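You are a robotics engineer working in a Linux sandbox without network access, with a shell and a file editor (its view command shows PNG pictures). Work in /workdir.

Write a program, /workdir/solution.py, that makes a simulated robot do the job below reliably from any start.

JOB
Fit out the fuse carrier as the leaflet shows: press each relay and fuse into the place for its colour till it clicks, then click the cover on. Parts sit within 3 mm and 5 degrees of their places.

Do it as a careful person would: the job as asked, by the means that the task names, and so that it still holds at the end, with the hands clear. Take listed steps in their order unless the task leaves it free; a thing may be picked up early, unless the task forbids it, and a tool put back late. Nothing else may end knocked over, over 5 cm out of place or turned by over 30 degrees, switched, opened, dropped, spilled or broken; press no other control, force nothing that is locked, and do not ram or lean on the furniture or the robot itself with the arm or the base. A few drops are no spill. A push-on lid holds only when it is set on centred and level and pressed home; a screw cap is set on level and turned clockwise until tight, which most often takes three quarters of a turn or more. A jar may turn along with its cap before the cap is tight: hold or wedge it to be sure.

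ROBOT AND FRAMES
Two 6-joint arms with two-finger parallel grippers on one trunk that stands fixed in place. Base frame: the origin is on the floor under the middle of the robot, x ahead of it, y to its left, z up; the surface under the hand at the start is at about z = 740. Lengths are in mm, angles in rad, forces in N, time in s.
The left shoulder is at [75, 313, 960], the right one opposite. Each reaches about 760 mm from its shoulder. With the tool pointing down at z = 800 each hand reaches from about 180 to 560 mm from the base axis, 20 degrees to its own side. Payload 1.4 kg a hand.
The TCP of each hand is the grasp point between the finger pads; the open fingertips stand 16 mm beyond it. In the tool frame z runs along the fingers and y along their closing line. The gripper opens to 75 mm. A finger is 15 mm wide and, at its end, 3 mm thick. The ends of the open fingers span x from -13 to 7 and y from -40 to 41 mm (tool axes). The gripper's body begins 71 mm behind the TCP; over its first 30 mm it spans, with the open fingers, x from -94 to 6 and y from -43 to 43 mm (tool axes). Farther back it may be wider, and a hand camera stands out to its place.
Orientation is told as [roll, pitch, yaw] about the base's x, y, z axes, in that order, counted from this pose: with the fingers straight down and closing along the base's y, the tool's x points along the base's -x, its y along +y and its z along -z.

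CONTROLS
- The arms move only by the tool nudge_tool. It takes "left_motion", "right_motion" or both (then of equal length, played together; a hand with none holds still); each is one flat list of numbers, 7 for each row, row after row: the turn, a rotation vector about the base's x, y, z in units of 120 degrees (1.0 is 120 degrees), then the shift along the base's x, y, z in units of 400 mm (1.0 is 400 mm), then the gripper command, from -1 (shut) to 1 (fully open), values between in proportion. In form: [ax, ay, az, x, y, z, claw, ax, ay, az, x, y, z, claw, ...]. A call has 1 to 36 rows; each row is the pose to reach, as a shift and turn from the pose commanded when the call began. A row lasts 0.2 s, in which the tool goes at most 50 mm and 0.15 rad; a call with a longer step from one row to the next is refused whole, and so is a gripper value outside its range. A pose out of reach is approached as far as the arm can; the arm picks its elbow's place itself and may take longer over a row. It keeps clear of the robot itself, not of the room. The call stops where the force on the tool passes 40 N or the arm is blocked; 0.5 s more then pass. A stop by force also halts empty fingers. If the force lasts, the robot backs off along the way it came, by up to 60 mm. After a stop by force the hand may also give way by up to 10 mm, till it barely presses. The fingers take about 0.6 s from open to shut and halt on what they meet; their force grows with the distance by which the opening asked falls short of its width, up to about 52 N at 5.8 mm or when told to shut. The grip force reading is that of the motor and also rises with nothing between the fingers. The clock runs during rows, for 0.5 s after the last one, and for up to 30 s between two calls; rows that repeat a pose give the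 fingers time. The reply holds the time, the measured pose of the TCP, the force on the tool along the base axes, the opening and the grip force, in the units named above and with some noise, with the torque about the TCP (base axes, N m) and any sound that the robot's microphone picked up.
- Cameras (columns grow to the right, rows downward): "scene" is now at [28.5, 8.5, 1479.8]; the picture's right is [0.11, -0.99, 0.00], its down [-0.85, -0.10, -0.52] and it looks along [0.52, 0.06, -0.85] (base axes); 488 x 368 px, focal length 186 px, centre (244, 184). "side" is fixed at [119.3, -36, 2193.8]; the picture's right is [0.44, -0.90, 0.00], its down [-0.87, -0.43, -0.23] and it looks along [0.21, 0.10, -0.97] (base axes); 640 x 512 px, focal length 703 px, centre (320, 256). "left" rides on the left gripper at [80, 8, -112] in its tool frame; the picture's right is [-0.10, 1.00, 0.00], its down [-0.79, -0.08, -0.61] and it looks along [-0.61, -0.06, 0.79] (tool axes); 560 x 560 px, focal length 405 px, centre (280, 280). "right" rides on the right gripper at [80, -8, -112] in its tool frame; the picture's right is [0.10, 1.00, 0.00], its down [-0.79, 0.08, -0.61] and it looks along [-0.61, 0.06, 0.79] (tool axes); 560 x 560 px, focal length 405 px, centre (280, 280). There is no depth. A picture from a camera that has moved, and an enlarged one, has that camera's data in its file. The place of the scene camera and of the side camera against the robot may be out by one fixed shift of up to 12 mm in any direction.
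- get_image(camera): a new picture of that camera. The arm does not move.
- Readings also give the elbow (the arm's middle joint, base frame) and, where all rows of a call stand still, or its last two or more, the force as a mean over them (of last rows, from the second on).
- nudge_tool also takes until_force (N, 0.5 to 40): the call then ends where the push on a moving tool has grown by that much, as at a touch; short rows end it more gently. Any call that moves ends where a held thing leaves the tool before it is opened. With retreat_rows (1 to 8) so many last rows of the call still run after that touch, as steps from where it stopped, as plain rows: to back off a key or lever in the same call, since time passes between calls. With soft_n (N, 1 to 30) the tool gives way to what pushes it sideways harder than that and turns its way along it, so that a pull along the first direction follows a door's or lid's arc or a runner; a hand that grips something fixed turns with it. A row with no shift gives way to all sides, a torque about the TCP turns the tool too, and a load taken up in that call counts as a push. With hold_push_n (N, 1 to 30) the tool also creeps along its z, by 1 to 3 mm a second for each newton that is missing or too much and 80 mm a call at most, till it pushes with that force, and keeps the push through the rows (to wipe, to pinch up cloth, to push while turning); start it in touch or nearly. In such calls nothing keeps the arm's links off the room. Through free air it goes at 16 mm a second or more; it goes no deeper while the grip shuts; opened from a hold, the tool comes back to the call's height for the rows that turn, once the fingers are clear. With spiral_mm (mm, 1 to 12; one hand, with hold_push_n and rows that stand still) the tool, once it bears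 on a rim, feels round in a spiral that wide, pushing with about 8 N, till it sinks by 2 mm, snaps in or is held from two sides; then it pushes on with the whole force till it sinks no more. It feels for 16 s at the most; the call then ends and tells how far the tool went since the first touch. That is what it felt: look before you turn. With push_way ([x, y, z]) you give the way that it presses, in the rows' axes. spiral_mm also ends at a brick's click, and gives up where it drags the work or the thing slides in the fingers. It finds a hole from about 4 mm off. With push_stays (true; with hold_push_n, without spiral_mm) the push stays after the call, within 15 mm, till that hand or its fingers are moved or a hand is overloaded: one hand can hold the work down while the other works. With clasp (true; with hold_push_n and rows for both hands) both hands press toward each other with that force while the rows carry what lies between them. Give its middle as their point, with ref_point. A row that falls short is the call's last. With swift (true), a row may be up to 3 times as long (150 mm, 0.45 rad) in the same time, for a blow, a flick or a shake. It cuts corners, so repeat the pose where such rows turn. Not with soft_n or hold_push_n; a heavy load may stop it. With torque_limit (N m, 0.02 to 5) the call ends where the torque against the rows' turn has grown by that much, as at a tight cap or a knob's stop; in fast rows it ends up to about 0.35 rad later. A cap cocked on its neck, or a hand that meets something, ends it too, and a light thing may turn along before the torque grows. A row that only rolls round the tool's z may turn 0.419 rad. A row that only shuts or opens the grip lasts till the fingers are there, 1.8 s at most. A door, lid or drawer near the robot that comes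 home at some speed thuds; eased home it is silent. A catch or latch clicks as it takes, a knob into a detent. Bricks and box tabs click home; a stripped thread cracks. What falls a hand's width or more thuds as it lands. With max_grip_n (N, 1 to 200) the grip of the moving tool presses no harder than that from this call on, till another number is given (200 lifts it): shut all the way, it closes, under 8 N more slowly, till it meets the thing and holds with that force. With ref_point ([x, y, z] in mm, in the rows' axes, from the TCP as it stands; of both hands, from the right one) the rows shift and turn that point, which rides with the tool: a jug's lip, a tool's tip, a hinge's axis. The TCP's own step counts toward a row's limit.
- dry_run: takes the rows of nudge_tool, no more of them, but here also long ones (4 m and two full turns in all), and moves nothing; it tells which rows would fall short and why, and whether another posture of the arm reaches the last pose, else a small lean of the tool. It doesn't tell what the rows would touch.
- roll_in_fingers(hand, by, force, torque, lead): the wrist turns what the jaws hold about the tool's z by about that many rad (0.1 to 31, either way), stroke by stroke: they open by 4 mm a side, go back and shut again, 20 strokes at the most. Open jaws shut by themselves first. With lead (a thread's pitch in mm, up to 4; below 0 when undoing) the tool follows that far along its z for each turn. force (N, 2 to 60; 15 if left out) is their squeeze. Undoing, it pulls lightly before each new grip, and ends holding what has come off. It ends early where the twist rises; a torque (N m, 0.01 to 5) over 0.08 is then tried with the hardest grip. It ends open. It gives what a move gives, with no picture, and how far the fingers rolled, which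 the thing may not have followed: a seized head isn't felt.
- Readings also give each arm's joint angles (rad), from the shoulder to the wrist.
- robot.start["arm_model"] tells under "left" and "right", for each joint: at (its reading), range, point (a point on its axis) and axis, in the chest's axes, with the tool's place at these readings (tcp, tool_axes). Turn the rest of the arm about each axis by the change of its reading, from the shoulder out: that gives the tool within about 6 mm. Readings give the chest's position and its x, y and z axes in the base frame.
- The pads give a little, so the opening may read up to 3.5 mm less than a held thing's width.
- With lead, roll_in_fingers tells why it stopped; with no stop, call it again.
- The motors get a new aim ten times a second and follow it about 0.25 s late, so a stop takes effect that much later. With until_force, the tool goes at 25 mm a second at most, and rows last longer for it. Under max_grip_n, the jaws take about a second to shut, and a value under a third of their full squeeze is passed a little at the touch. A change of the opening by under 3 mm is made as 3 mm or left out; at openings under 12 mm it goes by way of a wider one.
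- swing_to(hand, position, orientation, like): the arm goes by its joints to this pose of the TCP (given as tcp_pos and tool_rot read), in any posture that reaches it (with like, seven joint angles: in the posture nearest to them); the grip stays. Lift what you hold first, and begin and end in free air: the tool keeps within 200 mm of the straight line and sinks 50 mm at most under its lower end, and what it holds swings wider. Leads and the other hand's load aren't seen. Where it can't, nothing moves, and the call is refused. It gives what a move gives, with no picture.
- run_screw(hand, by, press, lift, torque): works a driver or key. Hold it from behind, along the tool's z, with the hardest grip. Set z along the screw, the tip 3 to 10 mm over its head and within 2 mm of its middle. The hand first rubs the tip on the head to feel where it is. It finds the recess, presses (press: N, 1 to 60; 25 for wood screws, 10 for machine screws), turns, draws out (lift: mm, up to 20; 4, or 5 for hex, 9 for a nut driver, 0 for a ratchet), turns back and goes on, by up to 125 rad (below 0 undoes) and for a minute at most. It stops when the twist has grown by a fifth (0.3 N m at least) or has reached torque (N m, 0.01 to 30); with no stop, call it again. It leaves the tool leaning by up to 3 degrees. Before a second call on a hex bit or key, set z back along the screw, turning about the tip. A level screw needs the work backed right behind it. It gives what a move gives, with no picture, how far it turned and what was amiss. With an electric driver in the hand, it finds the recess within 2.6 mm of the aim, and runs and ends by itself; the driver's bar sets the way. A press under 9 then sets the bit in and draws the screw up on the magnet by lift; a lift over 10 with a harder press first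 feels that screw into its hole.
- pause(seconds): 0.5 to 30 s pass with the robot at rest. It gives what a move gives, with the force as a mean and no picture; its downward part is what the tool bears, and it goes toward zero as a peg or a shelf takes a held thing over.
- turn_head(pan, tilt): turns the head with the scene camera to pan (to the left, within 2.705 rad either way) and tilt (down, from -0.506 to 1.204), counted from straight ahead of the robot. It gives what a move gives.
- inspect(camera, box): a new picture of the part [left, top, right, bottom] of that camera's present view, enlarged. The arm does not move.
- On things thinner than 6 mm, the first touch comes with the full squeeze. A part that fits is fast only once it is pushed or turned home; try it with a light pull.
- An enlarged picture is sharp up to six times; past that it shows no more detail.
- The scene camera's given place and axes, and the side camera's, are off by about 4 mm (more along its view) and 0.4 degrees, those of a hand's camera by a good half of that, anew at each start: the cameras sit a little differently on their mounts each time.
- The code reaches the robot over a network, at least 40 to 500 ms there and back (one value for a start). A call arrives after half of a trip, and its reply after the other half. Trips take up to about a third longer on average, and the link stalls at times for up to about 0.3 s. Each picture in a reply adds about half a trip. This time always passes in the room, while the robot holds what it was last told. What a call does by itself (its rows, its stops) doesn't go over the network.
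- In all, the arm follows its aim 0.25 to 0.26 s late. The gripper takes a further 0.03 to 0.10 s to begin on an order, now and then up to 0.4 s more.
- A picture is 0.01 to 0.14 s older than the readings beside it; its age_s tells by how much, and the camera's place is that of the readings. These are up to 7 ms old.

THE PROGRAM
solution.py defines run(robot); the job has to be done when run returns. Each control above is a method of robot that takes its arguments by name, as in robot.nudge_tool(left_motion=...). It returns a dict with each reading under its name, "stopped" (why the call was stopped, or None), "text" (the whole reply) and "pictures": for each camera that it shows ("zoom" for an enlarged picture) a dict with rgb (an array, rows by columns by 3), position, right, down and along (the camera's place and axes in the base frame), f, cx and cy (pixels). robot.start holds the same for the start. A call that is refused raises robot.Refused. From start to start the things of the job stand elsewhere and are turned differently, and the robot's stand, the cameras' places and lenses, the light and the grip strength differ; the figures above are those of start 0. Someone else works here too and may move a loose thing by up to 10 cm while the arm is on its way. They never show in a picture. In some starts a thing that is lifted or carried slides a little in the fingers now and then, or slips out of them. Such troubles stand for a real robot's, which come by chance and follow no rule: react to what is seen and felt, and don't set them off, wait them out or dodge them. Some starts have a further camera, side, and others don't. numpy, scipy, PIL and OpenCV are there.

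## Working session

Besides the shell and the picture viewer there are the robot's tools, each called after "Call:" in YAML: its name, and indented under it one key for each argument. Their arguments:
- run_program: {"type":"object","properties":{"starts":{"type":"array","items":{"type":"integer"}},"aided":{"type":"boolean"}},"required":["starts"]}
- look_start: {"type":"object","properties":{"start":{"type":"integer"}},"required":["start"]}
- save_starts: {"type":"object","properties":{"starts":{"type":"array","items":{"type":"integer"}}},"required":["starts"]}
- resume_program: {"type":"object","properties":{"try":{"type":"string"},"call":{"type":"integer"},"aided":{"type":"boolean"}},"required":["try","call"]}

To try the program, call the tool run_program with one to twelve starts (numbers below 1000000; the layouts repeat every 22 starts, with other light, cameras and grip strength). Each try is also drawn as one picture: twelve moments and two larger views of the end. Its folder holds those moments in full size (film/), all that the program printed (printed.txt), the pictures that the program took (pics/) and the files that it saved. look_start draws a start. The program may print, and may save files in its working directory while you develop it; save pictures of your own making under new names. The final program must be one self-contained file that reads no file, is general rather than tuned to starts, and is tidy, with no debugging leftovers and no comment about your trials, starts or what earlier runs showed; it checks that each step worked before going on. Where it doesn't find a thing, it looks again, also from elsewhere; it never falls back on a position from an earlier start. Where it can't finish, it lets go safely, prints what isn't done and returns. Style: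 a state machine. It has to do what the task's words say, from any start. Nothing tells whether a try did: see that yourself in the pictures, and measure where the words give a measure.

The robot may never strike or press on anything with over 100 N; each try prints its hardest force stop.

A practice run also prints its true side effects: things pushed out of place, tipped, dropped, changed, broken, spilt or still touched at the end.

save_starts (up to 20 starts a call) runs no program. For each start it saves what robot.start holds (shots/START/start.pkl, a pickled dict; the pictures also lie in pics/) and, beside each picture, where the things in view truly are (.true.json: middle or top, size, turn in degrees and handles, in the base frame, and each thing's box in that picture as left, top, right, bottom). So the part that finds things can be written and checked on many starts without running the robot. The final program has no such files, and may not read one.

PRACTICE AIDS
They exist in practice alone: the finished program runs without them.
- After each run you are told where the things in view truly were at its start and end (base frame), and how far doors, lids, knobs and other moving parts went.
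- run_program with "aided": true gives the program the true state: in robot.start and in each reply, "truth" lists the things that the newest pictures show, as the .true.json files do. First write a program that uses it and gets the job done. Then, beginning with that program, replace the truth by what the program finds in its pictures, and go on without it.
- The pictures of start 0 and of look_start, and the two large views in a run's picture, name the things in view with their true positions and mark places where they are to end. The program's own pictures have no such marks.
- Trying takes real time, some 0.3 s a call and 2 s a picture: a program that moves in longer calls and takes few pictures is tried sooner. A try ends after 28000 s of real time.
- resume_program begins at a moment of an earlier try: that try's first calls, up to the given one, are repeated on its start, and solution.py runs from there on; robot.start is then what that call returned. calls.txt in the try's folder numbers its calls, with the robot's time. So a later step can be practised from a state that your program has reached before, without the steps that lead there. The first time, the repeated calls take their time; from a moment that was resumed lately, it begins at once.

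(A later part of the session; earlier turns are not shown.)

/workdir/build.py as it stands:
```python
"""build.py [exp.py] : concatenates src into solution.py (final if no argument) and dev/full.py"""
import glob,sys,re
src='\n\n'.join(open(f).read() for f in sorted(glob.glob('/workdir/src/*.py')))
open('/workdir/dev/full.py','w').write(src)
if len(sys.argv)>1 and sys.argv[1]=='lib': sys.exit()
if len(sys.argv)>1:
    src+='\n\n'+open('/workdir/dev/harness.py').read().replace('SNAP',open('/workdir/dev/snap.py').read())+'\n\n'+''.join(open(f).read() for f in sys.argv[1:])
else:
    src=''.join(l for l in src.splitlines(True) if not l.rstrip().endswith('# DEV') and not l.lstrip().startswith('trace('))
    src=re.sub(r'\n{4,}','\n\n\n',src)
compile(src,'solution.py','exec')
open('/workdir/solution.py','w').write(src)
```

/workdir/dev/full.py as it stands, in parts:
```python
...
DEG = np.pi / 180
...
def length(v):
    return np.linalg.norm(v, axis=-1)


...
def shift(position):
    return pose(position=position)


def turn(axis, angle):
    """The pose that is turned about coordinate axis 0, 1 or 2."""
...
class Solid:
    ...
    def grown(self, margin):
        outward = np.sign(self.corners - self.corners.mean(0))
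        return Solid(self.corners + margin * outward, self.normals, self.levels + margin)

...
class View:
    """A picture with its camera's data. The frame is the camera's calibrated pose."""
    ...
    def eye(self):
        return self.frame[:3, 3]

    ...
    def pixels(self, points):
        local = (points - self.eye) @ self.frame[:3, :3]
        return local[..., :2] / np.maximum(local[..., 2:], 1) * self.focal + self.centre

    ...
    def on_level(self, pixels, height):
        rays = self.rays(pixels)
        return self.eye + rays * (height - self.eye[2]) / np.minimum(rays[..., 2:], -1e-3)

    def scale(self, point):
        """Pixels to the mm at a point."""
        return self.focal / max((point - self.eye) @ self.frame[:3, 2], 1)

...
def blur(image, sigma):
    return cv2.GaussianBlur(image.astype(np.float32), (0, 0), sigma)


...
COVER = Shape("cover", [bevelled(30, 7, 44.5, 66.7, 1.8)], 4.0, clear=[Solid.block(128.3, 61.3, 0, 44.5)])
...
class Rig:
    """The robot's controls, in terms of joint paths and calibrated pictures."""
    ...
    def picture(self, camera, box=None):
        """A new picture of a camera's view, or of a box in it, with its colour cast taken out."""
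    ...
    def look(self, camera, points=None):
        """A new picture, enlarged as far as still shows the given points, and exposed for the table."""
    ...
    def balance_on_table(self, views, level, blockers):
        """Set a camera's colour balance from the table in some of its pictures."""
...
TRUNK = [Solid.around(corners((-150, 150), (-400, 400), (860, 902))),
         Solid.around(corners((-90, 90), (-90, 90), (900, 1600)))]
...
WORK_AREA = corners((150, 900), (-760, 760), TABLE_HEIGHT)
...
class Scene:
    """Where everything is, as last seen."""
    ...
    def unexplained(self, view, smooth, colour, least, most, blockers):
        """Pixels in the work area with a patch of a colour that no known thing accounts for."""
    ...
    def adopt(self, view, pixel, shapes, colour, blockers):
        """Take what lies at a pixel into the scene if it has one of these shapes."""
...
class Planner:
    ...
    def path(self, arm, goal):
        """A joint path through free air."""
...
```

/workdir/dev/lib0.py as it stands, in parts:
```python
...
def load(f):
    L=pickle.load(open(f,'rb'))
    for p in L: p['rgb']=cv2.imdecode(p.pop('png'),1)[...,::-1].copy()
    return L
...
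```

View /workdir/v/colours_047.png

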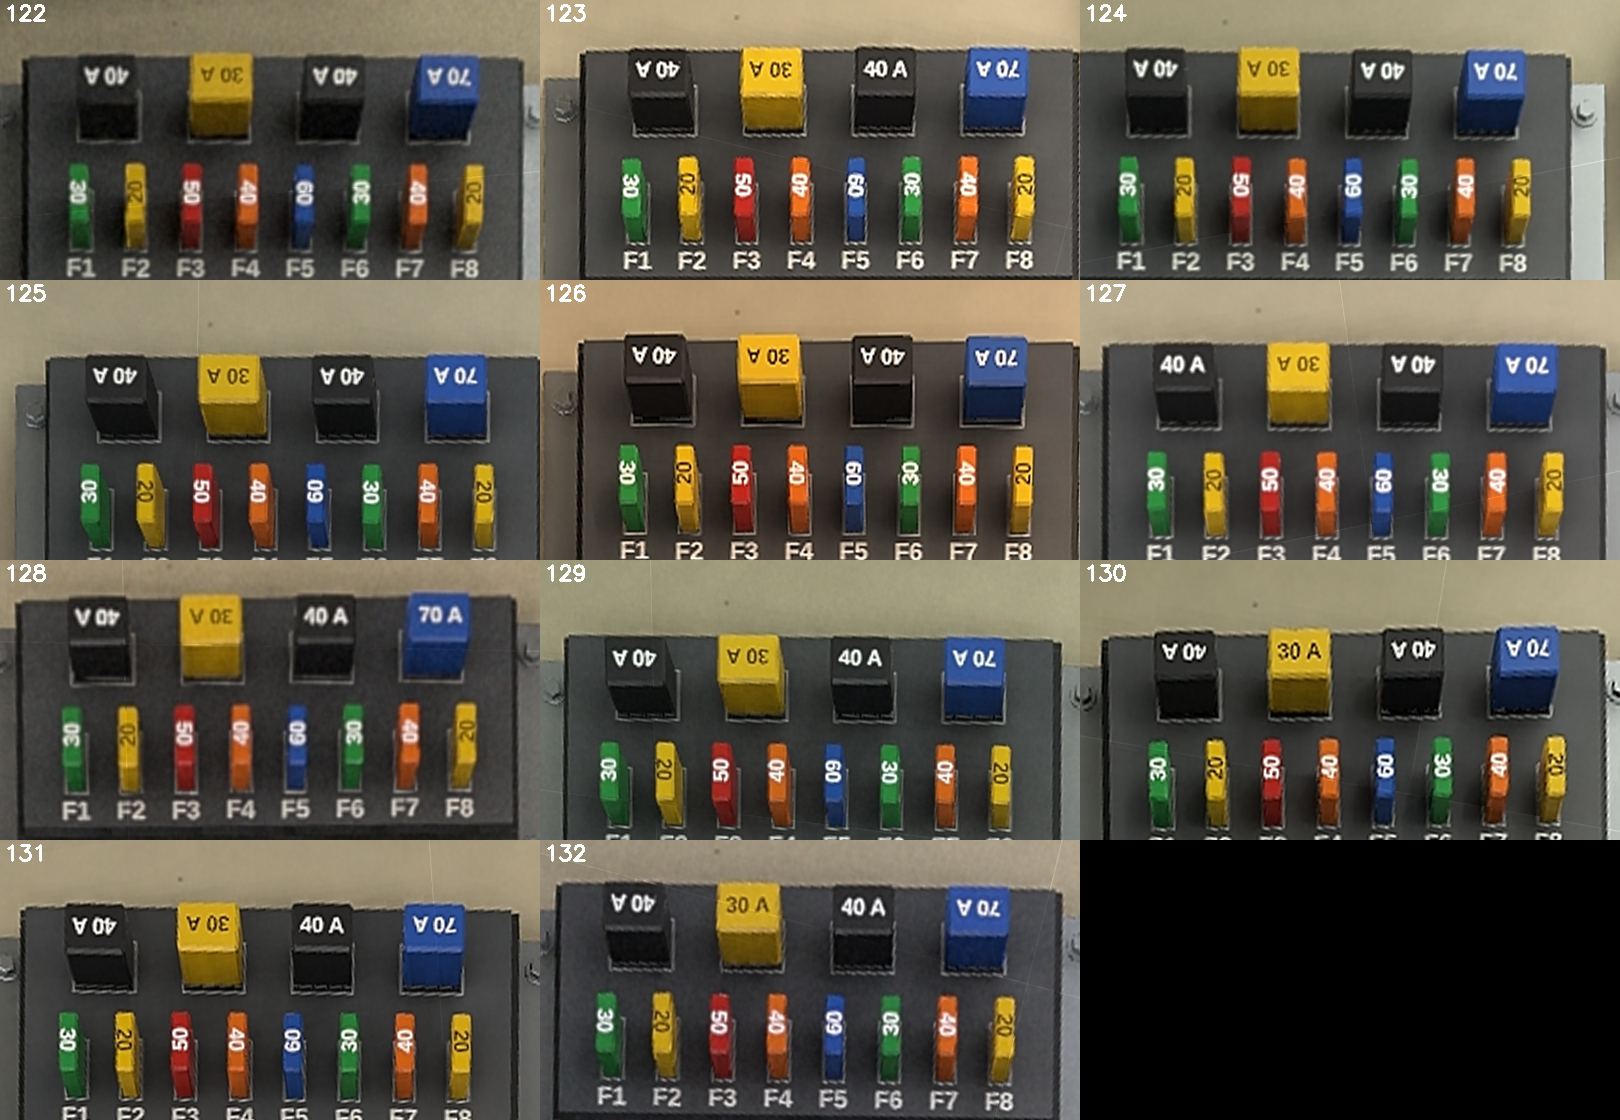

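```bash
cd /workdir && python - <<'E'
import cv2,glob,os,numpy as np
fs=sorted(glob.glob('runs/047_start131/pics/*.png'),key=lambda f:int(os.path.basename(f).split('_')[0]))
fs=[f for f in fs if int(os.path.basename(f).split('_')[0]) in (929,) or int(os.path.basename(f).split('_')[0])>=945]
ims=[]
for f in fs:
    im=cv2.resize(cv2.imread(f),(300,270)); cv2.putText(im,os.path.basename(f)[:-4],(4,18),0,.6,(0,255,255),2); ims.append(im)
while len(ims)%5: ims.append(ims[0]*0)
cv2.imwrite('v/s131.png',np.vstack([np.hstack(ims[i:i+5]) for i in range(0,len(ims),5)]))
E
cat src/j_scene.py
```

```text
# ---------------------------------------------------------------- the scene

TABLE_HEIGHT = 740.0   # roughly; the carrier gives the exact height
COVER_SEAT = -8.0
CARRIER_SOLIDS = [Solid.around(np.vstack([corners((-124.7, 124.7), (-57.2, 57.2), 0),
                                          corners((-130, 130), (-63, 63), (-9, -CARRIER_HEIGHT))])),
                  Solid.block(153.5, 70, -CARRIER_HEIGHT, 4 - CARRIER_HEIGHT)]
BOLTS = [Solid.block(6, 6, 4, 10).at(shift(spot)) for spot in corners((-143, 143), (-52, 52), -CARRIER_HEIGHT)]
TRUNK = [Solid.around(corners((-150, 150), (-400, 400), (860, 902))),
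         Solid.around(corners((-90, 90), (-90, 90), (900, 1600)))]
NEAR_TRUNK = [solid.grown(22) for solid in TRUNK]
WORK_AREA = corners((150, 900), (-760, 760), TABLE_HEIGHT)


@dataclass(eq=False)
class Thing:
    shape: Shape
    colour: str
    frame: np.ndarray
    support: float = 1.0
    setbacks: int = 0

    @property
    def middle(self):
        return place(self.frame, self.shape.middle)

    def solids(self):
        return [LEAFLET_STAND.at(self.frame)] if self.shape is LEAFLET else self.shape.solids(self.frame)

    def top_spots(self):
        """Where a fingertip can bear on it from above, first over its middle."""
        column = self.middle + np.outer(np.arange(0, 25, 0.25), EZ)
        spots = column[self.solids()[0].distance(column) < 0.01][-1:]
        if self.shape is COVER:
            spots = np.vstack([spots, place(self.frame, corners((-100, 100), 0, COVER.low[2]))])
        return spots


@dataclass(eq=False)
class Socket:
    """A place on the carrier, with the part that the leaflet asks for and its step there."""
    name: str
    shape: Shape
    colour: str
    seat: np.ndarray
    step: int
    filled: bool = False    # a part stands in it
    clicked: bool = False
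    home: bool = False      # and that part has been seen to sit right
    doubted: bool = False   # it may have come unlatched since
    looks: int = 0
    landings: int = 0
    presses: int = 0
    dead_ends: list = field(default_factory=list)   # the arms and grips with which its part had to be laid down

    def depth(self, frame):
        """How far all of the part's blades, or its whole rim, are in at a pose in the carrier's frame."""
        points = self.shape.corners
        return -place(frame, points[points[:, 2] < points[:, 2].min() + 0.1])[:, 2].max()

    def holds(self, frame):
        """Whether a pose in the carrier's frame is that of a part that is home."""
        miss = offset_between(self.seat, frame)
        return self.depth(frame) > self.depth(self.seat) - 2 and length(miss[:2]) < 2 and length(miss[3:]) < 4 * DEG


class Scene:
    """Where everything is, as last seen."""

    def __init__(self, carrier):
        self.carrier = carrier
        self.things = []     # all that lies loose
        self.sockets = []
        self.dismissed = []  # patches of colour that turned out to be no part
        self.refuted = []    # things that a close look didn't bear out
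        self.overview = None

    @property
    def table(self):
        return self.carrier[2, 3] - CARRIER_HEIGHT

    def all_of(self, shape, colour=None):
        return [thing for thing in self.things if thing.shape is shape and colour in (None, thing.colour)]

    def due(self, socket):
        return all(other.home for other in self.sockets if other.step < socket.step)

    def wants(self, shape, colour):
        return any((s.shape, s.colour, s.filled) == (shape, colour, False) for s in self.sockets)

    def seated(self, colour=None):
        return [s.shape.body.at(self.carrier @ s.seat) for s in self.sockets if s.filled and colour in (None, s.colour)]

    def carrier_moved(self, carrier):
        """Calibration has found the carrier's true pose; all that was seen beside it goes along."""
        for thing in self.things:
            thing.frame = carrier @ inverse(self.carrier) @ thing.frame
        self.carrier = carrier

    def forget(self, thing):
        self.things.remove(thing)
        self.refuted.append(thing)
        self.dismissed.clear()

    def solids(self, but=None):
        """All that stands on the table, but for one thing or the part in one socket."""
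        out = [solid.at(self.carrier) for solid in CARRIER_SOLIDS + BOLTS]
        for socket in self.sockets:
            if socket.filled and socket is not but:
                out += socket.shape.solids(self.carrier @ socket.seat)[:2]
        for thing in self.things:
            if thing is not but:
                out += thing.solids()
        return out

    def obstacles(self, but=None):
        return self.solids(but) + NEAR_TRUNK + [Solid.block(3000, 3000, self.table - 300, self.table)]

    def tops(self):
        """The bodies on whose flat tops a part can come to lie."""
        return ([solid.at(self.carrier) for solid in CARRIER_SOLIDS]
                + [thing.solids()[-1] for thing in self.things if thing.shape in RACKS + [COVER]])

    def level_under(self, point):
        levels = [top.corners[:, 2].max() for top in self.tops()]
        return max([self.table] + [level for level, top in zip(levels, self.tops())
                                   if top.distance(np.r_[point[:2], level - 1]) < 0])

    def by_carrier(self, thing):
        """Whether a relay or fuse lies on the carrier or close behind it."""
        spots = vectors(thing.middle[0] - np.array([0, 55]), thing.middle[1], self.table + 20)
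        return thing.shape in RESTS and self.tops()[0].distance(spots).min() < 0

    def at_hand(self, point):
        """Whether a point lies in the work area, and near enough to the carrier to belong to this job."""
        inside = abs(point - WORK_AREA.mean(0)) < np.ptp(WORK_AREA, axis=0) / 2 + 60 * EX
        return inside[:2].all() and abs(place(inverse(self.carrier), point)[0]) < 620

    def bare(self, points, view=None):
        """Whether a view, or else the head's last one, shows bare table under each point."""
        view = view or self.overview
        pixels = view.pixels(points * (1, 1, 0) + EZ * self.table)
        colours = sample(view.rgb, pixels[..., None, :] + corners((-2, 0, 2), (-2, 0, 2), 0)[:, :2]).mean(-2)
        return view.shows(pixels) & (likeness(colours.reshape(1, -1, 3), "table").reshape(points.shape[:-1]) > 0.5)

    def on_table(self, view, spot, blockers):
        """Whether a spot is mostly surrounded by table and by the things known to be on it."""
        ring = spot + place(turn(2, np.arange(16) * np.pi / 8), 48 * EX)
        ring = ring[view.shows(view.pixels(ring)) & ~hidden_by(blockers, ring, view.eye, 0)]
        return len(ring) > 4 and (self.bare(ring, view) | hidden_by(self.solids(), ring, view.eye, 5)).mean() > 0.55

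    def settled(self, shape, frame, view):
        """A seen pose made level if it nearly is, and put onto what bears it; from afar, along the line of sight."""
        middle = place(frame, shape.middle)
        up = frame[:3, :3] @ np.round(frame[2, :3])
        if up[2] > np.cos(4 * DEG) * length(up):
            frame = shift(middle) @ from_twist(np.r_[0, 0, 0, np.cross(up, EZ)]) @ shift(-middle) @ frame
        levels = [self.table, self.level_under(middle) if shape in RESTS else self.table]
        rise = min((level - place(frame, shape.corners)[:, 2].min() for level in levels), key=abs)
        way = view.eye - middle if view.camera == "scene" else EZ
        return shift(way * np.clip(rise, -5, 5) / way[2]) @ frame

    def without_seated(self, view, colour):
        """A view with the seated parts of a colour blanked out, so that they aren't taken for loose ones."""
        bodies = self.seated(colour)
        if colour not in HUES or not bodies:
            return view
        coloured = (likeness(blur(view.rgb, 1), colour) > 0.3) * view.outline([body.grown(12) for body in bodies])
        labels = cv2.connectedComponents(coloured)[1]
        blank = coloured * np.isin(labels, labels[view.outline(bodies) > 0])
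        return replace(view, free=1 - cv2.dilate(blank, np.ones((5, 5))))

    def print_shown(self, view, blockers, but=None):
        """For each point of the carrier's print: whether it shows, and whether nothing known keeps it from showing."""
        points, blockers = place(self.carrier, PRINT_POINTS), self.solids(but)[len(CARRIER_SOLIDS):] + blockers
        due = view.shows(view.pixels(points)) & ~hidden_by(blockers, points, view.eye, 2)
        return find_print(view, self.carrier, 1.5)[0], due

    def vetted(self, view, shape, colour, fit, blockers, but):
        """A part on the carrier hides the print. That alone tells a black one from the carrier."""
        behind = hidden_by([shape.body.at(fit.frame)], place(self.carrier, PRINT_POINTS), view.eye, -2)
        if shape not in RESTS or not behind.any():
            return fit
        shown, due = self.print_shown(view, blockers, but)
        if (due & behind).sum() < (5 if colour == "black" else 12):
            return fit
        hides = 1 - shown[due & behind].mean()
        if colour == "black":
            fit = replace(fit, score=fit.score + 20 * hides, fill=1.0)
        return replace(fit, score=fit.score - 60 * (hides < 0.5), fill=min(hides, fit.fill))

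    def maskers(self, colour, level, but):
        """The bodies that may hide a thing on this level or, if it has no bright colour, be taken for it."""
        return [solid for solid in self.solids(but) if colour not in HUES or solid.corners[:, 2].max() > level + 3]

    def identify(self, view, pixel, shapes, colour, blockers, but=None):
        """Which of these shapes fits best at a pixel, and its fit."""
        fits = {}
        for shape in shapes:
            levels, leaning = {self.table}, False
            spot = view.on_level(pixel, self.table + shape.middle[2])
            if shape in RESTS:
                levels = {top.corners[:, 2].max() for top in self.tops()} | levels
                levels = [z for z in levels if self.level_under(view.on_level(pixel, z + 8)) == z] or [self.table]
                spot = view.on_level(pixel, min(levels) + 8)
                leaning = clearance(self.solids(but), spot - 4 * EZ) < shape.radius
            for level in levels:
                patch = Patch(view, spot, 1.3 * shape.radius + 16, colour, self.maskers(colour, level, but) + blockers)
                fit = patch.search(shape, lying_poses(shape, view, pixel, level, leaning), self.looseness(shape))
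                if shape not in RESTS:
                    fit = patch.refine(shape, fit.frame, self.looseness(shape), 0.08 * shape.radius)
                fit = self.vetted(view, shape, colour, fit, blockers, but)
                fits[fit.score - 0.3 * level] = shape, fit   # things lie behind others more often than on them
        return fits[max(fits)]

    @staticmethod
    def looseness(shape):
        tilt = 0.06 if shape in RESTS else 0.003
        return spread_of((0.2 * shape.radius, 0.2 * shape.radius, 1.5), (tilt, tilt, 0.3))

    def refit(self, view, thing, blockers):
        """Look for a known thing near where it was."""
        shape = thing.shape
        others = self.maskers(thing.colour, place(thing.frame, shape.corners)[:, 2].min(), thing)
        patch = Patch(view, thing.middle, 1.3 * shape.radius + 16, thing.colour, others + blockers)
        fit = patch.refine(shape, thing.frame, self.looseness(shape), 3 + 0.02 * shape.radius)
        return self.vetted(view, shape, thing.colour, fit, blockers, thing)

    def update(self, view, blockers):
        """Follow the known things in a wide view, drop those that have gone, and find the others."""
        for thing in list(self.things):
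            if view.shows(view.pixels(thing.middle)):
                fit = self.refit(view, thing, blockers)
                if fit.shown > 0.35 and (fit.support < 0.3 or fit.fill < 0.35):
                    trace("gone", thing.shape.name, thing.colour, thing.middle, fit.support, fit.fill, fit.shown)
                    self.things.remove(thing)
                    self.dismissed.clear()
                elif fit.shown > 0.7 and length(place(fit.frame, thing.shape.middle) - thing.middle) > 4:
                    thing.frame = self.settled(thing.shape, fit.frame, view)
        self.discover(view, blockers)

    def rediscover(self, view, colour, blockers):
        """Make out anew the loose parts of one colour in a hand's view, and any others that aren't known."""
        self.things = [t for t in self.things if t.colour != colour or not view.shows(view.pixels(t.middle))
                       or hidden_by(blockers + self.solids(t), t.middle, view.eye, 0)]
        self.dismissed.clear()
        self.discover(view, blockers)

    def examine(self, view, thing, blockers):
        """The fit of a known thing in a close view, however it lies there now; None if it has gone."""
        view = self.without_seated(view, thing.colour)
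        fit = self.refit(view, thing, blockers)
        shown = fit.shown
        if fit.support < 0.7 or shown < 0.7:
            _, other = self.identify(view, view.pixels(thing.middle), [thing.shape], thing.colour, blockers, thing)
            fit = other if other.score > fit.score + 3 and (other.fill > 0.5 or other.score > 20) else fit
        trace("  examined", fit.score, fit.support, fit.fill, fit.shown)
        if fit.support > 0.4 and fit.support + fit.fill > 0.75 and fit.shown > 0.2:
            return fit
        if shown < 0.35:
            raise Setback("the thing is hidden from here")
        return None

    def discover(self, view, blockers):
        """Find the things in a view that aren't known yet."""
        smooth = blur(view.rgb, 1)
        for shape, colour, least, most in ((LEAFLET, "paper", 2e4, 9e5), (RACKS[0], "wood", 3e3, 4e4),
                                           (RACKS[1], "wood", 2e3, 4e4), (COVER, "dark", 400, 3000)):
            if not self.all_of(shape):
                for pixel in self.unexplained(view, smooth, colour, least, most, blockers)[:8]:
                    if self.adopt(view, pixel, [shape], colour, blockers):
                        break
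        for colour in BRIGHT_COLOURS:
            rest = self.without_seated(view, colour)
            shapes = [shape for shape in RESTS if self.wants(shape, colour)] or list(RESTS)
            for pixel in self.unexplained(rest, smooth, colour, 60, 3500, blockers):
                self.adopt(rest, pixel, shapes, colour, blockers)
        for pixel in self.unexplained(view, smooth, "dark", 150, 3500, blockers) + self.print_gap(view, blockers):
            self.adopt(view, pixel, [RELAY], "black", blockers)

    def print_gap(self, view, blockers):
        """The pixel, if there is one, where something unknown hides the carrier's print from the head's camera."""
        spots = corners(np.arange(-120, 121, 4), np.arange(-56, 65, 4), 0)
        shown, due = self.print_shown(view, blockers)
        missing = (cdist(spots, PRINT_POINTS) < 16) @ (due * np.where(shown, -0.5, 1))
        if view.camera != "scene" or missing.max() < 4:
            return []
        return [view.pixels(place(self.carrier, spots[missing.argmax()]))]

    def unexplained(self, view, smooth, colour, least, most, blockers):
        """Pixels in the work area with a patch of a colour that no known thing accounts for."""
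        if colour in BRIGHT_COLOURS:
            known = self.seated(colour) + [t.solids()[0] for t in self.things
                                           if t.colour == colour or t.shape is LEAFLET]
        else:
            known = self.solids()
        mask = (likeness(smooth, colour) > 0.5) & (view.outline([s.grown(2) for s in known] + blockers) == 0)
        mask &= view.free is None or view.free > 0
        side = max(2, round({"paper": 6, "dark": 5}.get(colour, 2) * view.scale(self.carrier[:3, 3])))
        mask = cv2.morphologyEx(mask.astype(np.uint8), cv2.MORPH_OPEN, np.ones((min(side, 15),) * 2))
        if colour == "paper":
            mask = cv2.morphologyEx(mask, cv2.MORPH_CLOSE, np.ones((min(3 * side, 45),) * 2))
        level = self.table + (LEAFLET.middle[2] if colour == "paper" else 10)
        return [pixel for pixel in blobs(view, mask, least, most, EZ * level)
                if self.at_hand(view.on_level(pixel, level))]

    def adopt(self, view, pixel, shapes, colour, blockers):
        """Take what lies at a pixel into the scene if it has one of these shapes."""
        ray = view.on_level(pixel, self.table)
        if any(kind == (shapes, colour) and length(ray - spot) < 5 for kind, spot in self.dismissed):
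            return False
        if shapes[0] in RESTS and not self.on_table(view, view.on_level(pixel, self.table + 8), blockers):
            return False
        shape, fit = self.identify(view, pixel, shapes, colour, blockers)
        thing = Thing(shape, colour, self.settled(shape, fit.frame, view), fit.support)
        ruled_out = [t.solids()[0] for t in self.refuted
                     if view.camera == "scene" and (t.shape, t.colour) == (shape, colour)]
        mistaken = next((t for t in self.things if t.colour == colour and t.shape in RESTS and view.camera != "scene"
                         and length(t.middle - thing.middle) < 30), None)
        good = (fit.support > 0.48 and fit.fill > (0.2 if fit.score > 150 else 0.5) and fit.shown > 0.2
                and fit.score > 30 * fit.shown and clearance(self.solids(mistaken) + ruled_out, thing.middle) > -2.5
                and not hidden_by(blockers, thing.middle, view.eye, 0))
        trace("  found" if good else "  no", shape.name, colour, thing.middle, fit.score, fit.support, fit.fill, fit.shown)
        if good:
            self.things = [t for t in self.things if t is not mistaken] + [thing]
        else:
            self.dismissed.append(((shapes, colour), ray))
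        return good
```

View /workdir/v/s131.png

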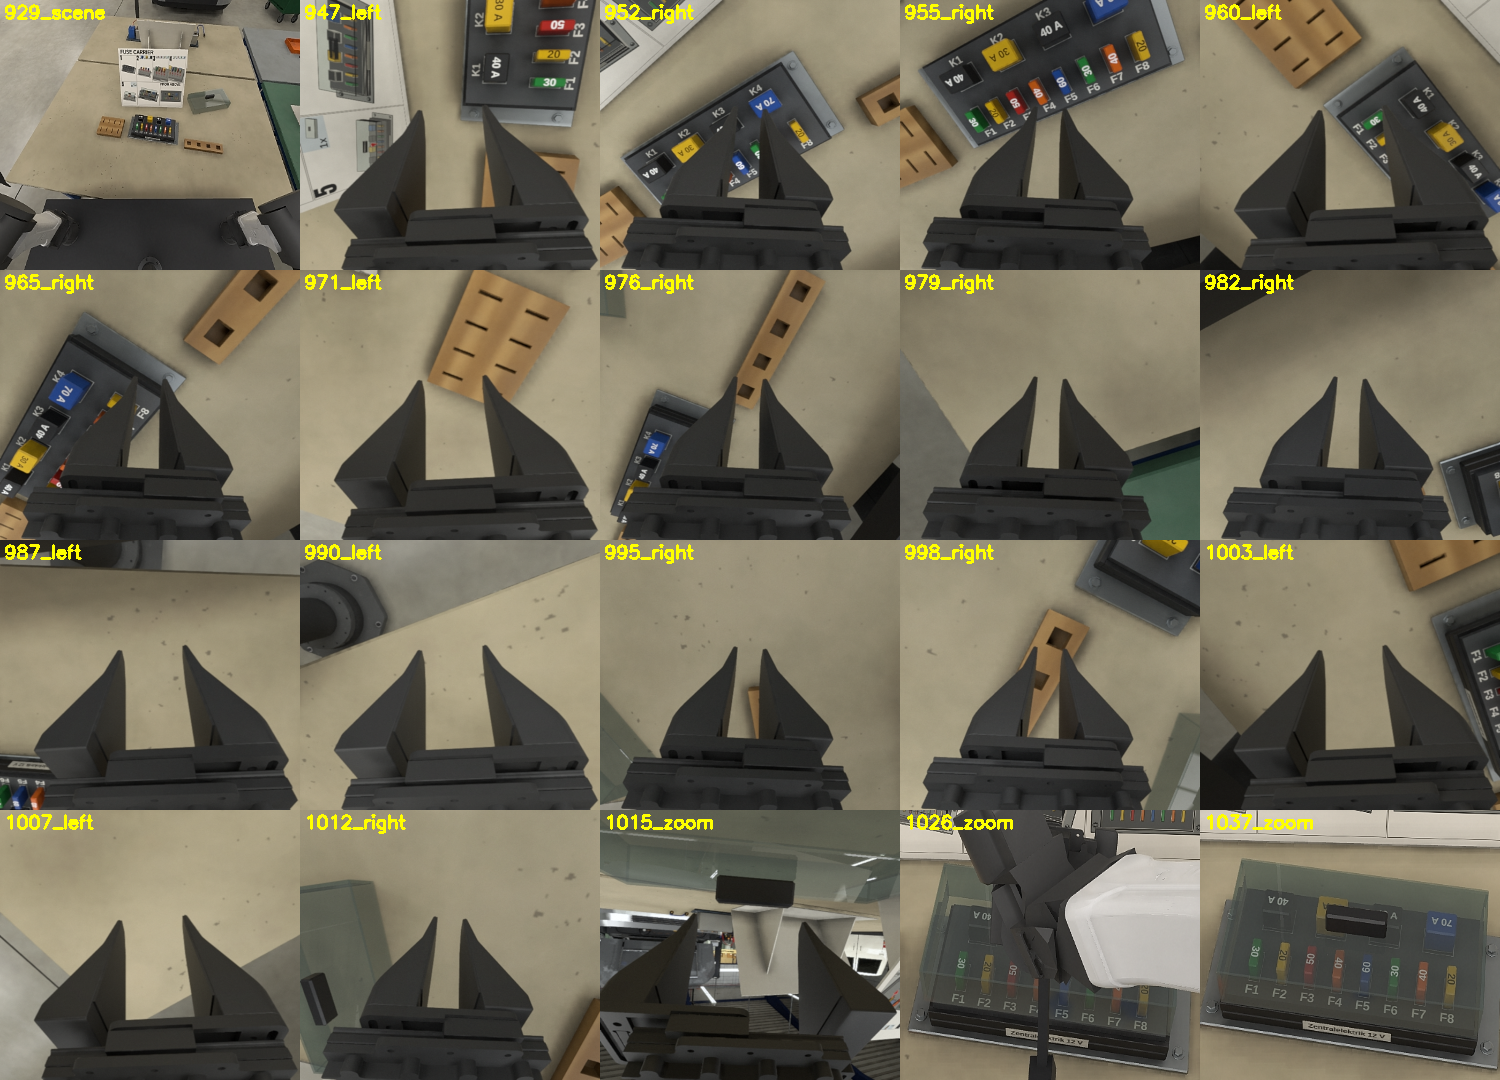

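```bash
cd /workdir && cat src/f_sight.py && sed -n 1,143p src/c_vision.py | grep -n "def likeness" -A32; cat dev/off.py | head -40
```

```text
# ------------------------------------------------------- recognising things
# Pictures are balanced so that the table has TABLE_COLOUR.

TABLE_COLOUR = np.array([180.0, 169.0, 144.0])
HUES = {"red": (2, 11, 0.3), "orange": (21, 8, 0.3), "yellow": (49, 9, 0.4), "green": (131, 35, 0.25),
        "blue": (222, 35, 0.33), "wood": (33, 5.5, 0.32)}   # hue and its tolerance in degrees, least saturation
BRIGHT_COLOURS = ("red", "orange", "yellow", "green", "blue")


def balanced(rgb, balance):
    """A picture with its colour cast taken out. Where red is burnt out, it is made up from green and blue."""
    red, green, blue = cv2.split(np.float32(rgb * balance))
    burnt = np.clip((blur(rgb[..., 0], 0.7) - 244) / 8, 0, 1)
    likely = np.maximum(1.38 * green - 0.38 * blue, 245 - 0.65 * blue)   # for the table or yellow, and for orange
    return np.dstack([red + burnt * np.maximum(likely - red, 0), green, blue])


def likeness(rgb, colour):
    """How much each pixel looks like a colour, from 0 to 1."""
    def above(value, limit, softness):
        return np.clip(0.5 + (value - limit) / softness, 0, 1)

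    hue, saturation, value = cv2.split(cv2.cvtColor(np.float32(rgb / TABLE_COLOUR[0]), cv2.COLOR_RGB2HSV))
    warmth = (rgb[..., 0] - rgb[..., 2]) / (rgb.max(-1) + 1)
    if colour == "black":
        glossy = 0.75 * above(0.07, warmth, 0.06) * above(0.9, value, 0.1)
        return np.maximum(above(0.47, value, 0.15), glossy) * above(0.38, saturation, 0.1)
    if colour == "dark":
        return above(0.55, value, 0.15) * above(0.38, saturation, 0.1)
    if colour == "paper":
        return above(0.14, warmth, 0.05) * above(value, 0.55, 0.1) * above(0.2, saturation, 0.1)
    if colour == "table":
        return above(warmth, 0.14, 0.05) * above(0.32, saturation, 0.06) * above(value, 0.45, 0.1)
    middle, tolerance, least = HUES[colour]
    return (above(tolerance, abs((hue - middle + 180) % 360 - 180), 3) * above(saturation, least, 0.1)
            * above(value, 0.16, 0.08))


def blobs(view, mask, least, most, point):
    """The middles of a mask's patches whose areas, in mm2 near a point's level, lie in a range."""
    _, _, boxes, middles = cv2.connectedComponentsWithStats(mask.astype(np.uint8))
    areas = [area / view.scale(view.on_level(middle, point[2])) ** 2 if area > 5 else 0
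             for area, middle in zip(boxes[1:, 4], middles[1:])]
    return [middles[1 + i] for i in np.argsort(areas)[::-1] if least < areas[i] < most]


@dataclass
class Fit:
    """A pose found in a picture."""
    frame: np.ndarray
    score: float     # for ranking rival poses in the same picture
    support: float   # the share of the edges that were found
    fill: float      # the share of the body that has its colour
    shown: float     # the share of the edges that aren't hidden


def best_of(fits):
    return max(fits, key=lambda fit: fit.score)


class Patch:
    """The part of a picture round one thing, made ready for matching a shape."""

    def __init__(self, view, point, radius, colour, blockers, pixels=170):
        self.source = view, point, radius, colour
        self.view = view = view.around(point, radius, pixels / radius)
        self.scale = view.scale(point)
        self.grain = 1 / min(self.scale, self.source[0].scale(point))   # the finest detail, in mm
        self.blockers = [solid for solid in blockers if view.outline([solid]).any()]
        known = view.outline(self.blockers) > 0
        self.own = likeness(blur(view.rgb, 0.7), colour)
        foreign = 1 - likeness(blur(view.rgb, 0.7), "table")
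        self.layers = np.log(view.rgb + 25) / 0.08
        self.judged = (view.free > 0) & ~known
        if colour in HUES:
            self.judged |= (view.free > 0) & (self.own > 0.5)
            self.layers = np.dstack([self.layers, 3 * self.own])
            foreign = np.clip(foreign - self.own, 0, 1)
        if colour == "dark":   # round the cover's handle, the table may show through
            foreign = np.maximum(foreign, 0.5)
        self.votes = np.dstack([2 * self.own - 1, foreign - 0.5]) * self.judged[..., None]

    def match(self, shape, frame, reach):
        """Look for each of a shape's edges up to `reach` mm to either side of where it should be."""
        view, worth = self.view, shape.edges_seen(self.view, frame)
        seen = np.flatnonzero(worth)
        points = place(frame, shape.points[seen])
        seen = seen[view.shows(view.pixels(points)) & ~hidden_by(self.blockers, points, view.eye, 0)]
        pixels, normals = across(view, place(frame, shape.points[seen]), shape.directions[seen] @ frame[:3, :3].T)
        span = max(reach, 1.5 * self.grain) * self.scale
        count = int(np.clip(span / 0.5, 3, 16))
        offsets = np.arange(-count - 1, count + 2) * span / count
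        spots = pixels[:, None] + offsets[:, None] * normals[:, None]
        stride = normals[:, None] * max(span / count, 0.9 * self.grain * self.scale)
        contrast = length(sample(self.layers, spots + stride) - sample(self.layers, spots - stride))
        before, here, after = contrast[:, :-2], contrast[:, 1:-1], contrast[:, 2:]
        strength = here ** 2 / (here ** 2 + 1) * ((here >= before) & (here > after))
        peak = (strength * here ** 0.2 * np.exp(-0.7 * (offsets[1:-1] / span) ** 2)).argmax(1)
        before, here, after, strength = (a[np.arange(len(peak)), peak] for a in (before, here, after, strength))
        between = np.clip((after - before) / np.maximum(4 * here - 2 * before - 2 * after, 1e-6), -0.5, 0.5)
        found = pixels + normals * (offsets[peak + 1] + between * span / count)[:, None]
        return Matches(view, shape.points[seen], found, normals, worth[seen] * strength, worth[seen])

    def regions(self, shape, frame):
        """Masks of a shape's body and of the rest of it."""
        body = self.view.outline([shape.body.at(frame)])
        return np.dstack([body, self.view.outline(shape.solids(frame)[1:]) & ~body])

    def judge(self, shape, frame, slack=0.3):
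        slack = max(slack, 0.6 * self.grain, 0.006 * shape.radius)
        matches = self.match(shape, frame, 2.5 * slack)
        found = (matches.weights * np.exp(-0.5 * (matches.misses(frame) / slack) ** 2)).sum()
        worth, regions = matches.worth.sum(), self.regions(shape, frame)
        score = (found - 0.4 * worth) + (regions * self.votes).sum() / (2 * shape.spacing * self.scale) ** 2
        body, doubt = (regions[..., 0] > 0) & self.judged, 0.03 * regions[..., 0].sum() + 1
        return Fit(frame, score, found / (worth + 1), (self.own[body].sum() + 0.45 * doubt) / (body.sum() + doubt),
                   worth / shape.edges_seen(self.view, frame).sum())

    def refine(self, shape, frame, spread, reach, expected=None):
        """Draw a pose onto the edges, looking less and less far for them."""
        expected = frame if expected is None else expected
        for step in np.geomspace(reach, max(0.45, 1.5 * self.grain), 6):
            frame = fit_pose(frame, [self.match(shape, frame, step)], 0.35 * step, expected, spread)
        return self.judge(shape, frame)

    def choose(self, shape, expected, rivals, spread, reach, most):
        """The best fit from an expected pose and from the most promising of its rivals."""
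        rivals = sorted(rivals, key=lambda frame: -self.judge(shape, frame, reach / 2).score)[:most]
        return best_of(self.refine(shape, frame, spread, reach) for frame in [expected] + rivals)

    def slide(self, shape, frames, level):
        """Slide each pose over the picture, on its level or at its distance; gives the best places, best first."""
        view = self.view
        slopes = [cv2.Sobel(self.layers, -1, dx, 1 - dx) / 4 for dx in (1, 0)]
        edges = ((slopes[0] + 1j * slopes[1]) ** 2).sum(-1)
        edges *= view.free / (abs(edges) + 6)
        image = np.dstack([self.votes / (2 * shape.spacing * self.scale) ** 2,
                           edges.real, edges.imag]).astype(np.float32)
        found, reach = [], int((40 + 0.3 * length(shape.high - shape.low)) * self.scale)
        for frame in frames:
            worth = shape.edges_seen(view, frame)
            seen = worth > 0
            pixels, normals = across(view, place(frame, shape.points[seen]), shape.directions[seen] @ frame[:3, :3].T)
            columns, rows = np.clip(np.round(pixels).astype(int), 0, view.size - 1).T
            drawn = np.zeros_like(edges)
            np.add.at(drawn, (rows, columns), worth[seen] * (normals @ (1, 1j)) ** 2)
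            template = np.dstack([self.regions(shape, frame), drawn.real, drawn.imag]).astype(np.float32)
            scores = cv2.matchTemplate(image, template[rows.min():rows.max() + 1, columns.min():columns.max() + 1],
                                       cv2.TM_CCORR)
            start = int(columns.min()), int(rows.min())
            _, top, _, corner = cv2.minMaxLoc(scores, cv2.circle(np.zeros(scores.shape, np.uint8), start, reach, 1, -1))
            middle = place(frame, shape.middle)
            pixel = view.pixels(middle) + corner - start
            moved_to = (view.on_level(pixel, middle[2]) if level
                        else view.eye + view.rays(pixel) * length(middle - view.eye))
            found.append((top - 0.35 * worth.sum(), shift(moved_to - middle) @ frame))
        return [frame for _, frame in sorted(found, key=lambda pair: -pair[0])]

    def search(self, shape, frames, spread, level=True):
        """The best fit that can be reached from any of these poses."""
        coarse = Patch(*self.source, self.blockers, pixels=40)
        return best_of(self.refine(shape, frame, spread, 2.5 * coarse.grain)
                       for frame in coarse.slide(shape, frames, level)[:8])


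def lying_poses(shape, view, pixel, level, leaning=False):
    """All the ways in which a thing may lie on a level with its body at a pixel."""
    rests = list(RESTS.get(shape, [np.eye(4)]))
    if leaning:
        rests += [rests[0] @ turn(2, angle * DEG) for angle in (-45, -18, 18, 45)]
        rests += [turn(axis, angle * DEG) for axis in (0, 1) for angle in (22, 47, 71, 109, 133, 158)]
    frames = []
    for rest in rests:
        yaws = np.arange(0, 180 if abs(rest[2, 2]) > 0.99 else 360, 12 if shape in RESTS else 5) * DEG
        if shape is LEAFLET:
            yaws = heading(view.rays(pixel)) + np.arange(-135, -44, 5) * DEG
        for frame in shape.resting(turn(2, yaws) @ rest, level):
            middle = place(frame, shape.middle)
            frames.append(shift(view.on_level(pixel, middle[2]) - middle) @ frame)
    return frames


def read_plan(view, leaflet):
    """The colours that the leaflet's picture from above gives to K1..K4 and F1..F8."""
    expected = leaflet @ PLAN_ON_LEAFLET
    patch = Patch(view, expected[:3, 3], 100, "dark", [])
    fit = best_of(patch.refine(PLAN, expected @ shift(start), spread_of((10, 10, 8), 0.02, expected), 5)
                  for start in corners((-7, 0, 7), (-7, 0, 7), 0))
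    maps = np.dstack([likeness(blur(patch.view.rgb, 0.7), colour) for colour in BRIGHT_COLOURS])
    colours = []
    for spot in np.vstack([RELAY_PLACES, FUSE_PLACES]):
        area = (spot + corners(np.arange(-8, 9), np.arange(-9, 10, 3), 0)) * PLAN_SCALE
        shares = sample(maps, patch.view.pixels(place(fit.frame, area))).mean(0)
        colours.append(BRIGHT_COLOURS[shares.argmax()] if shares.max() > 0.12 else "black")
    trace("leaflet", fit.support, fit.fill, colours)
    return colours if fit.support > 0.5 and "black" not in colours[len(RELAY_PLACES):] else None
import sys,pickle,glob,time; sys.path.insert(0,'/workdir/dev')
import full
from full import *
from mont import mont
np.set_printoptions(precision=2,suppress=True,linewidth=200)
def verbose(on=True): full.trace=(lambda *a: print(*a) if a[0]!='view' else None) if on else (lambda *a:None)
def lv(run,n):
    d=pickle.load(open(f'/workdir/runs/{run}/views/{n:04d}.pkl','rb'))
    v=View(d['camera'],cv2.imdecode(d['rgb'],1)[...,::-1].copy(),d['focal'],d['centre'],d['frame'],None if d['free'] is None else cv2.imdecode(d['free'],0))
    for k in d:
        if k not in ('rgb','free'): setattr(v,k,d[k])
    v.rgb=v.rgb.astype(np.float32)*d.get('gain',1)
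    return v
def nv(run): return len(glob.glob(f'/workdir/runs/{run}/views/*.pkl'))
def bgr(v,g=.7): return (255*np.clip(v.rgb[...,::-1]/255.,0,1)**g).astype(np.uint8)
def dots(im,uv,c=(0,0,255),r=1):
    for u in np.reshape(uv,(-1,2)):
        if abs(u).max()<5000: cv2.circle(im,tuple(int(round(x*16)) for x in u),int(r*16),c,-1,cv2.LINE_AA,4)
    return im
def label(im,t): cv2.putText(im,str(t),(4,18),0,.6,(255,0,255),2); return im
D6=np.array([1,1,1,DEG,DEG,DEG])
def wire(v,shape,frame,radius=None,size=240,text=''):
    radius=radius or shape.radius*1.4; c=place(frame,shape.middle); k=size/2/(radius*v.scale(c)); o=v.pixels(c)*k-size/2
    im=cv2.warpAffine(bgr(v),np.column_stack([np.eye(2)*k,-o]),(size,size),flags=cv2.INTER_CUBIC)
    return label(dots(im,v.pixels(place(frame,shape.points[shape.edges_seen(v,frame)>0]))*k-o,(255,0,255),.6),text)
exec(open('/workdir/dev/snap.py').read())
def lj(run,call):
    f=sorted(glob.glob(f'/workdir/runs/{run}/states/{call:04d}_*.pkl' if isinstance(call,int) else f'/workdir/runs/{run}/states/{call}.pkl'))[0]
    return load_job(f,None,vars(full))
def moves(run):
    f=open(f'/workdir/runs/{run}/moves.pkl','rb'); out=[]
    while True:
        try: out.append(pickle.load(f))
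        except EOFError: return out
```

```bash
cd /workdir && python build.py lib >/dev/null; md5sum solution.py; cd dev && cat > pano.py <<'E'
"""Rebuild a head panorama from a run's saved pictures."""
import sys,json,glob,os
from full import *
def pic(f):
    j=json.load(open(f)); j['rgb']=cv2.imread(f[:-4]+'png')[...,::-1].copy(); return j
class Fake:
    class Refused(Exception): pass
    def __init__(s,run,n): s.run,s.n=run,n
    def nxt(s,kind):
        p=pic(f'/workdir/runs/{s.run}/pics/{s.n:03d}_{kind}.json'); s.n+=1; return dict(text='',pictures={kind:p})
    def get_image(s,camera): return s.nxt(camera)
    def inspect(s,camera,box): return s.nxt('zoom')
def scenes(run): return sorted(int(os.path.basename(f).split('_')[0]) for f in glob.glob(f'/workdir/runs/{run}/pics/*_scene.json'))
def pano(run,n):
    rig=Rig.__new__(Rig); rig.robot=Fake(run,n); rig.arms=[]; rig.balance={'scene':np.ones(3)}; rig.head_error=np.eye(4); rig.clicks=0; rig.popped=False
    rig.balance_on_table([rig.picture('scene')],740,[]); rig.robot.n=n
    wide=rig.look('scene'); zoom=4
    px=np.clip(wide.pixels(np.vstack([WORK_AREA,(950,0,1010)])),0,wide.size-1); low=np.floor(px.min(0)); size=tuple(((np.ceil(px.max(0))-low)*zoom).astype(int))
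    whole=View('scene',None,wide.focal*zoom,(wide.centre-low+.5)*zoom-.5,wide.frame)
    def en(v,im):
        k=whole.focal/v.focal; return cv2.warpAffine(im,np.column_stack([np.eye(2)*k,whole.centre-v.centre*k]),size)
    whole.rgb=en(wide,wide.rgb)
    while os.path.exists(f'/workdir/runs/{run}/pics/{rig.robot.n:03d}_zoom.json'):
        v=rig.picture('scene',[0,0,1,1]); ins=en(v,np.ones(v.rgb.shape[:2],np.float32))>.999
        if abs(v.focal/whole.focal-1)>.3 or not ins.any(): break
        sh=en(v,v.rgb)[ins]; whole.rgb[ins]=sh*whole.rgb[ins].mean(0,float)/sh.mean(0,float)
    return whole
E
python - <<'E'
from pano import *
import full
np.set_printoptions(precision=2,suppress=True)
run='047_start131'; S=scenes(run); print(S)
ims=[]
for n in (S[3],S[6],S[-1]):
    v=pano(run,n); p=v.pixels(np.array([728,-408,780.])).astype(int)
    ims.append(cv2.resize(np.clip(v.rgb[p[1]-110:p[1]+110,p[0]-170:p[0]+170,::-1],0,255).astype('u1'),None,fx=1.6,fy=1.6))
    sc=Scene(shift((537,-27,780))@turn(2,-99*DEG)); sc.overview=v
    full.trace=lambda *a: None if a[0]=='view' else print(*a)
    for px in sc.unexplained(v,blur(v.rgb,1),'dark',400,3000,[TRUNK[0].grown(16)]):
        print(n,px,v.on_level(px,795))
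        if length(v.on_level(px,795)[:2]-(728,-408))<60: sc.adopt(v,px,[COVER],'dark',[])
cv2.imwrite('../v/c131.png',np.hstack(ims))
E
```

```text
eab6aab07bac14144a81d9ba4bdefa94  solution.py
[0, 8, 9, 13, 134, 180, 243, 320, 380, 440, 503, 531, 597, 664, 723, 780, 856, 929]
13 [967.4  328.19] [727.01   8.32 795.  ]
13 [1331.36  833.53] [ 210.89 -261.64  795.  ]
13 [1197.17  637.  ] [ 371.18 -183.9   795.  ]
243 [967.42 328.16] [727.05   8.3  795.  ]
243 [1197.16  637.01] [ 371.17 -183.89  795.  ]
929 [968.7  327.71] [727.7    6.98 795.  ]
```

View /workdir/v/c131.png

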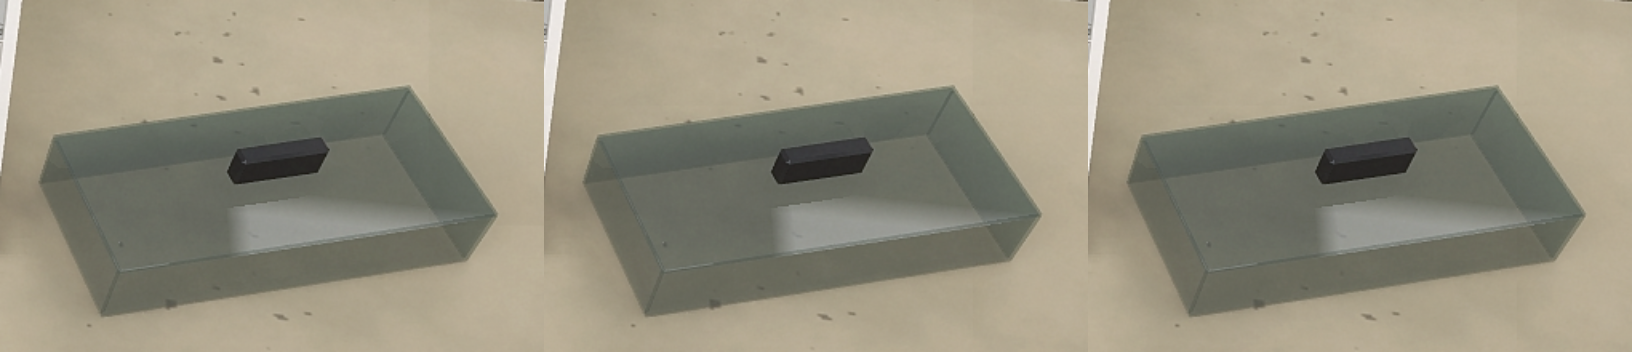

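```bash
cd /workdir/dev && python - <<'E'
from pano import *
np.set_printoptions(precision=2,suppress=True)
C={122:(647,-456),123:(708,-108),124:(489,-456),125:(687,-144),126:(760,-352),127:(497,-493),128:(680,-366),129:(690,-245),130:(724,-266),131:(728,-408),132:(733,-187)}
ims=[]
for s,c in C.items():
    run=f'047_start{s}'; v=pano(run,scenes(run)[-1]); pt=np.array([*c,797.]); p=v.pixels(pt).astype(int); sm=blur(v.rgb,1)
    out=[]
    for lim in (0.55,0.47,0.42,0.35):
        hsv=cv2.cvtColor(np.float32(sm/180),cv2.COLOR_RGB2HSV); m=((hsv[...,2]<lim)&(hsv[...,1]<.38)).astype('u1')
        side=max(2,round(5*v.scale(np.array([500,0,780.])))); m=cv2.morphologyEx(m,cv2.MORPH_OPEN,np.ones((side,side)))
        n,lab,st,mid=cv2.connectedComponentsWithStats(m); w=lab[p[1]-12:p[1]+12,p[0]-12:p[0]+12]; k=np.bincount(w[w>0]).argmax() if (w>0).any() else 0
        out.append(round(st[k,4]/v.scale(v.on_level(p,750))**2) if k else None)
    val=hsv[p[1]-60:p[1]+60,p[0]-80:p[0]+80,2]
    print(s,out,np.percentile(val,[1,2,5,15,30]))
E
```

```text
122 [1195, 1092, 1025, 925] [0.19 0.21 0.55 0.63 0.83]
123 [1555, 1118, 998, 862] [0.22 0.23 0.5  0.61 0.63]
124 [1097, 1017, 972, 886] [0.2  0.2  0.41 0.7  1.08]
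125 [1637, 1528, 1086, 892] [0.21 0.22 0.41 0.59 0.62]
126 [1358, 1246, 1182, 1054] [0.2  0.21 0.45 0.61 0.68]
127 [1735, 1264, 1165, 1046] [0.2  0.2  0.31 0.64 0.9 ]
128 [1554, 1423, 1345, 945] [0.23 0.27 0.58 0.61 0.74]
129 [1227, 757, 700, 620] [0.26 0.28 0.52 0.65 0.84]
130 [None, None, None, None] [0.19 0.34 0.65 1.06 1.09]
131 [3404, 1626, 1547, 1404] [0.22 0.22 0.34 0.56 0.59]
132 [1246, 808, 721, 616] [0.26 0.37 0.6  0.69 0.88]
```

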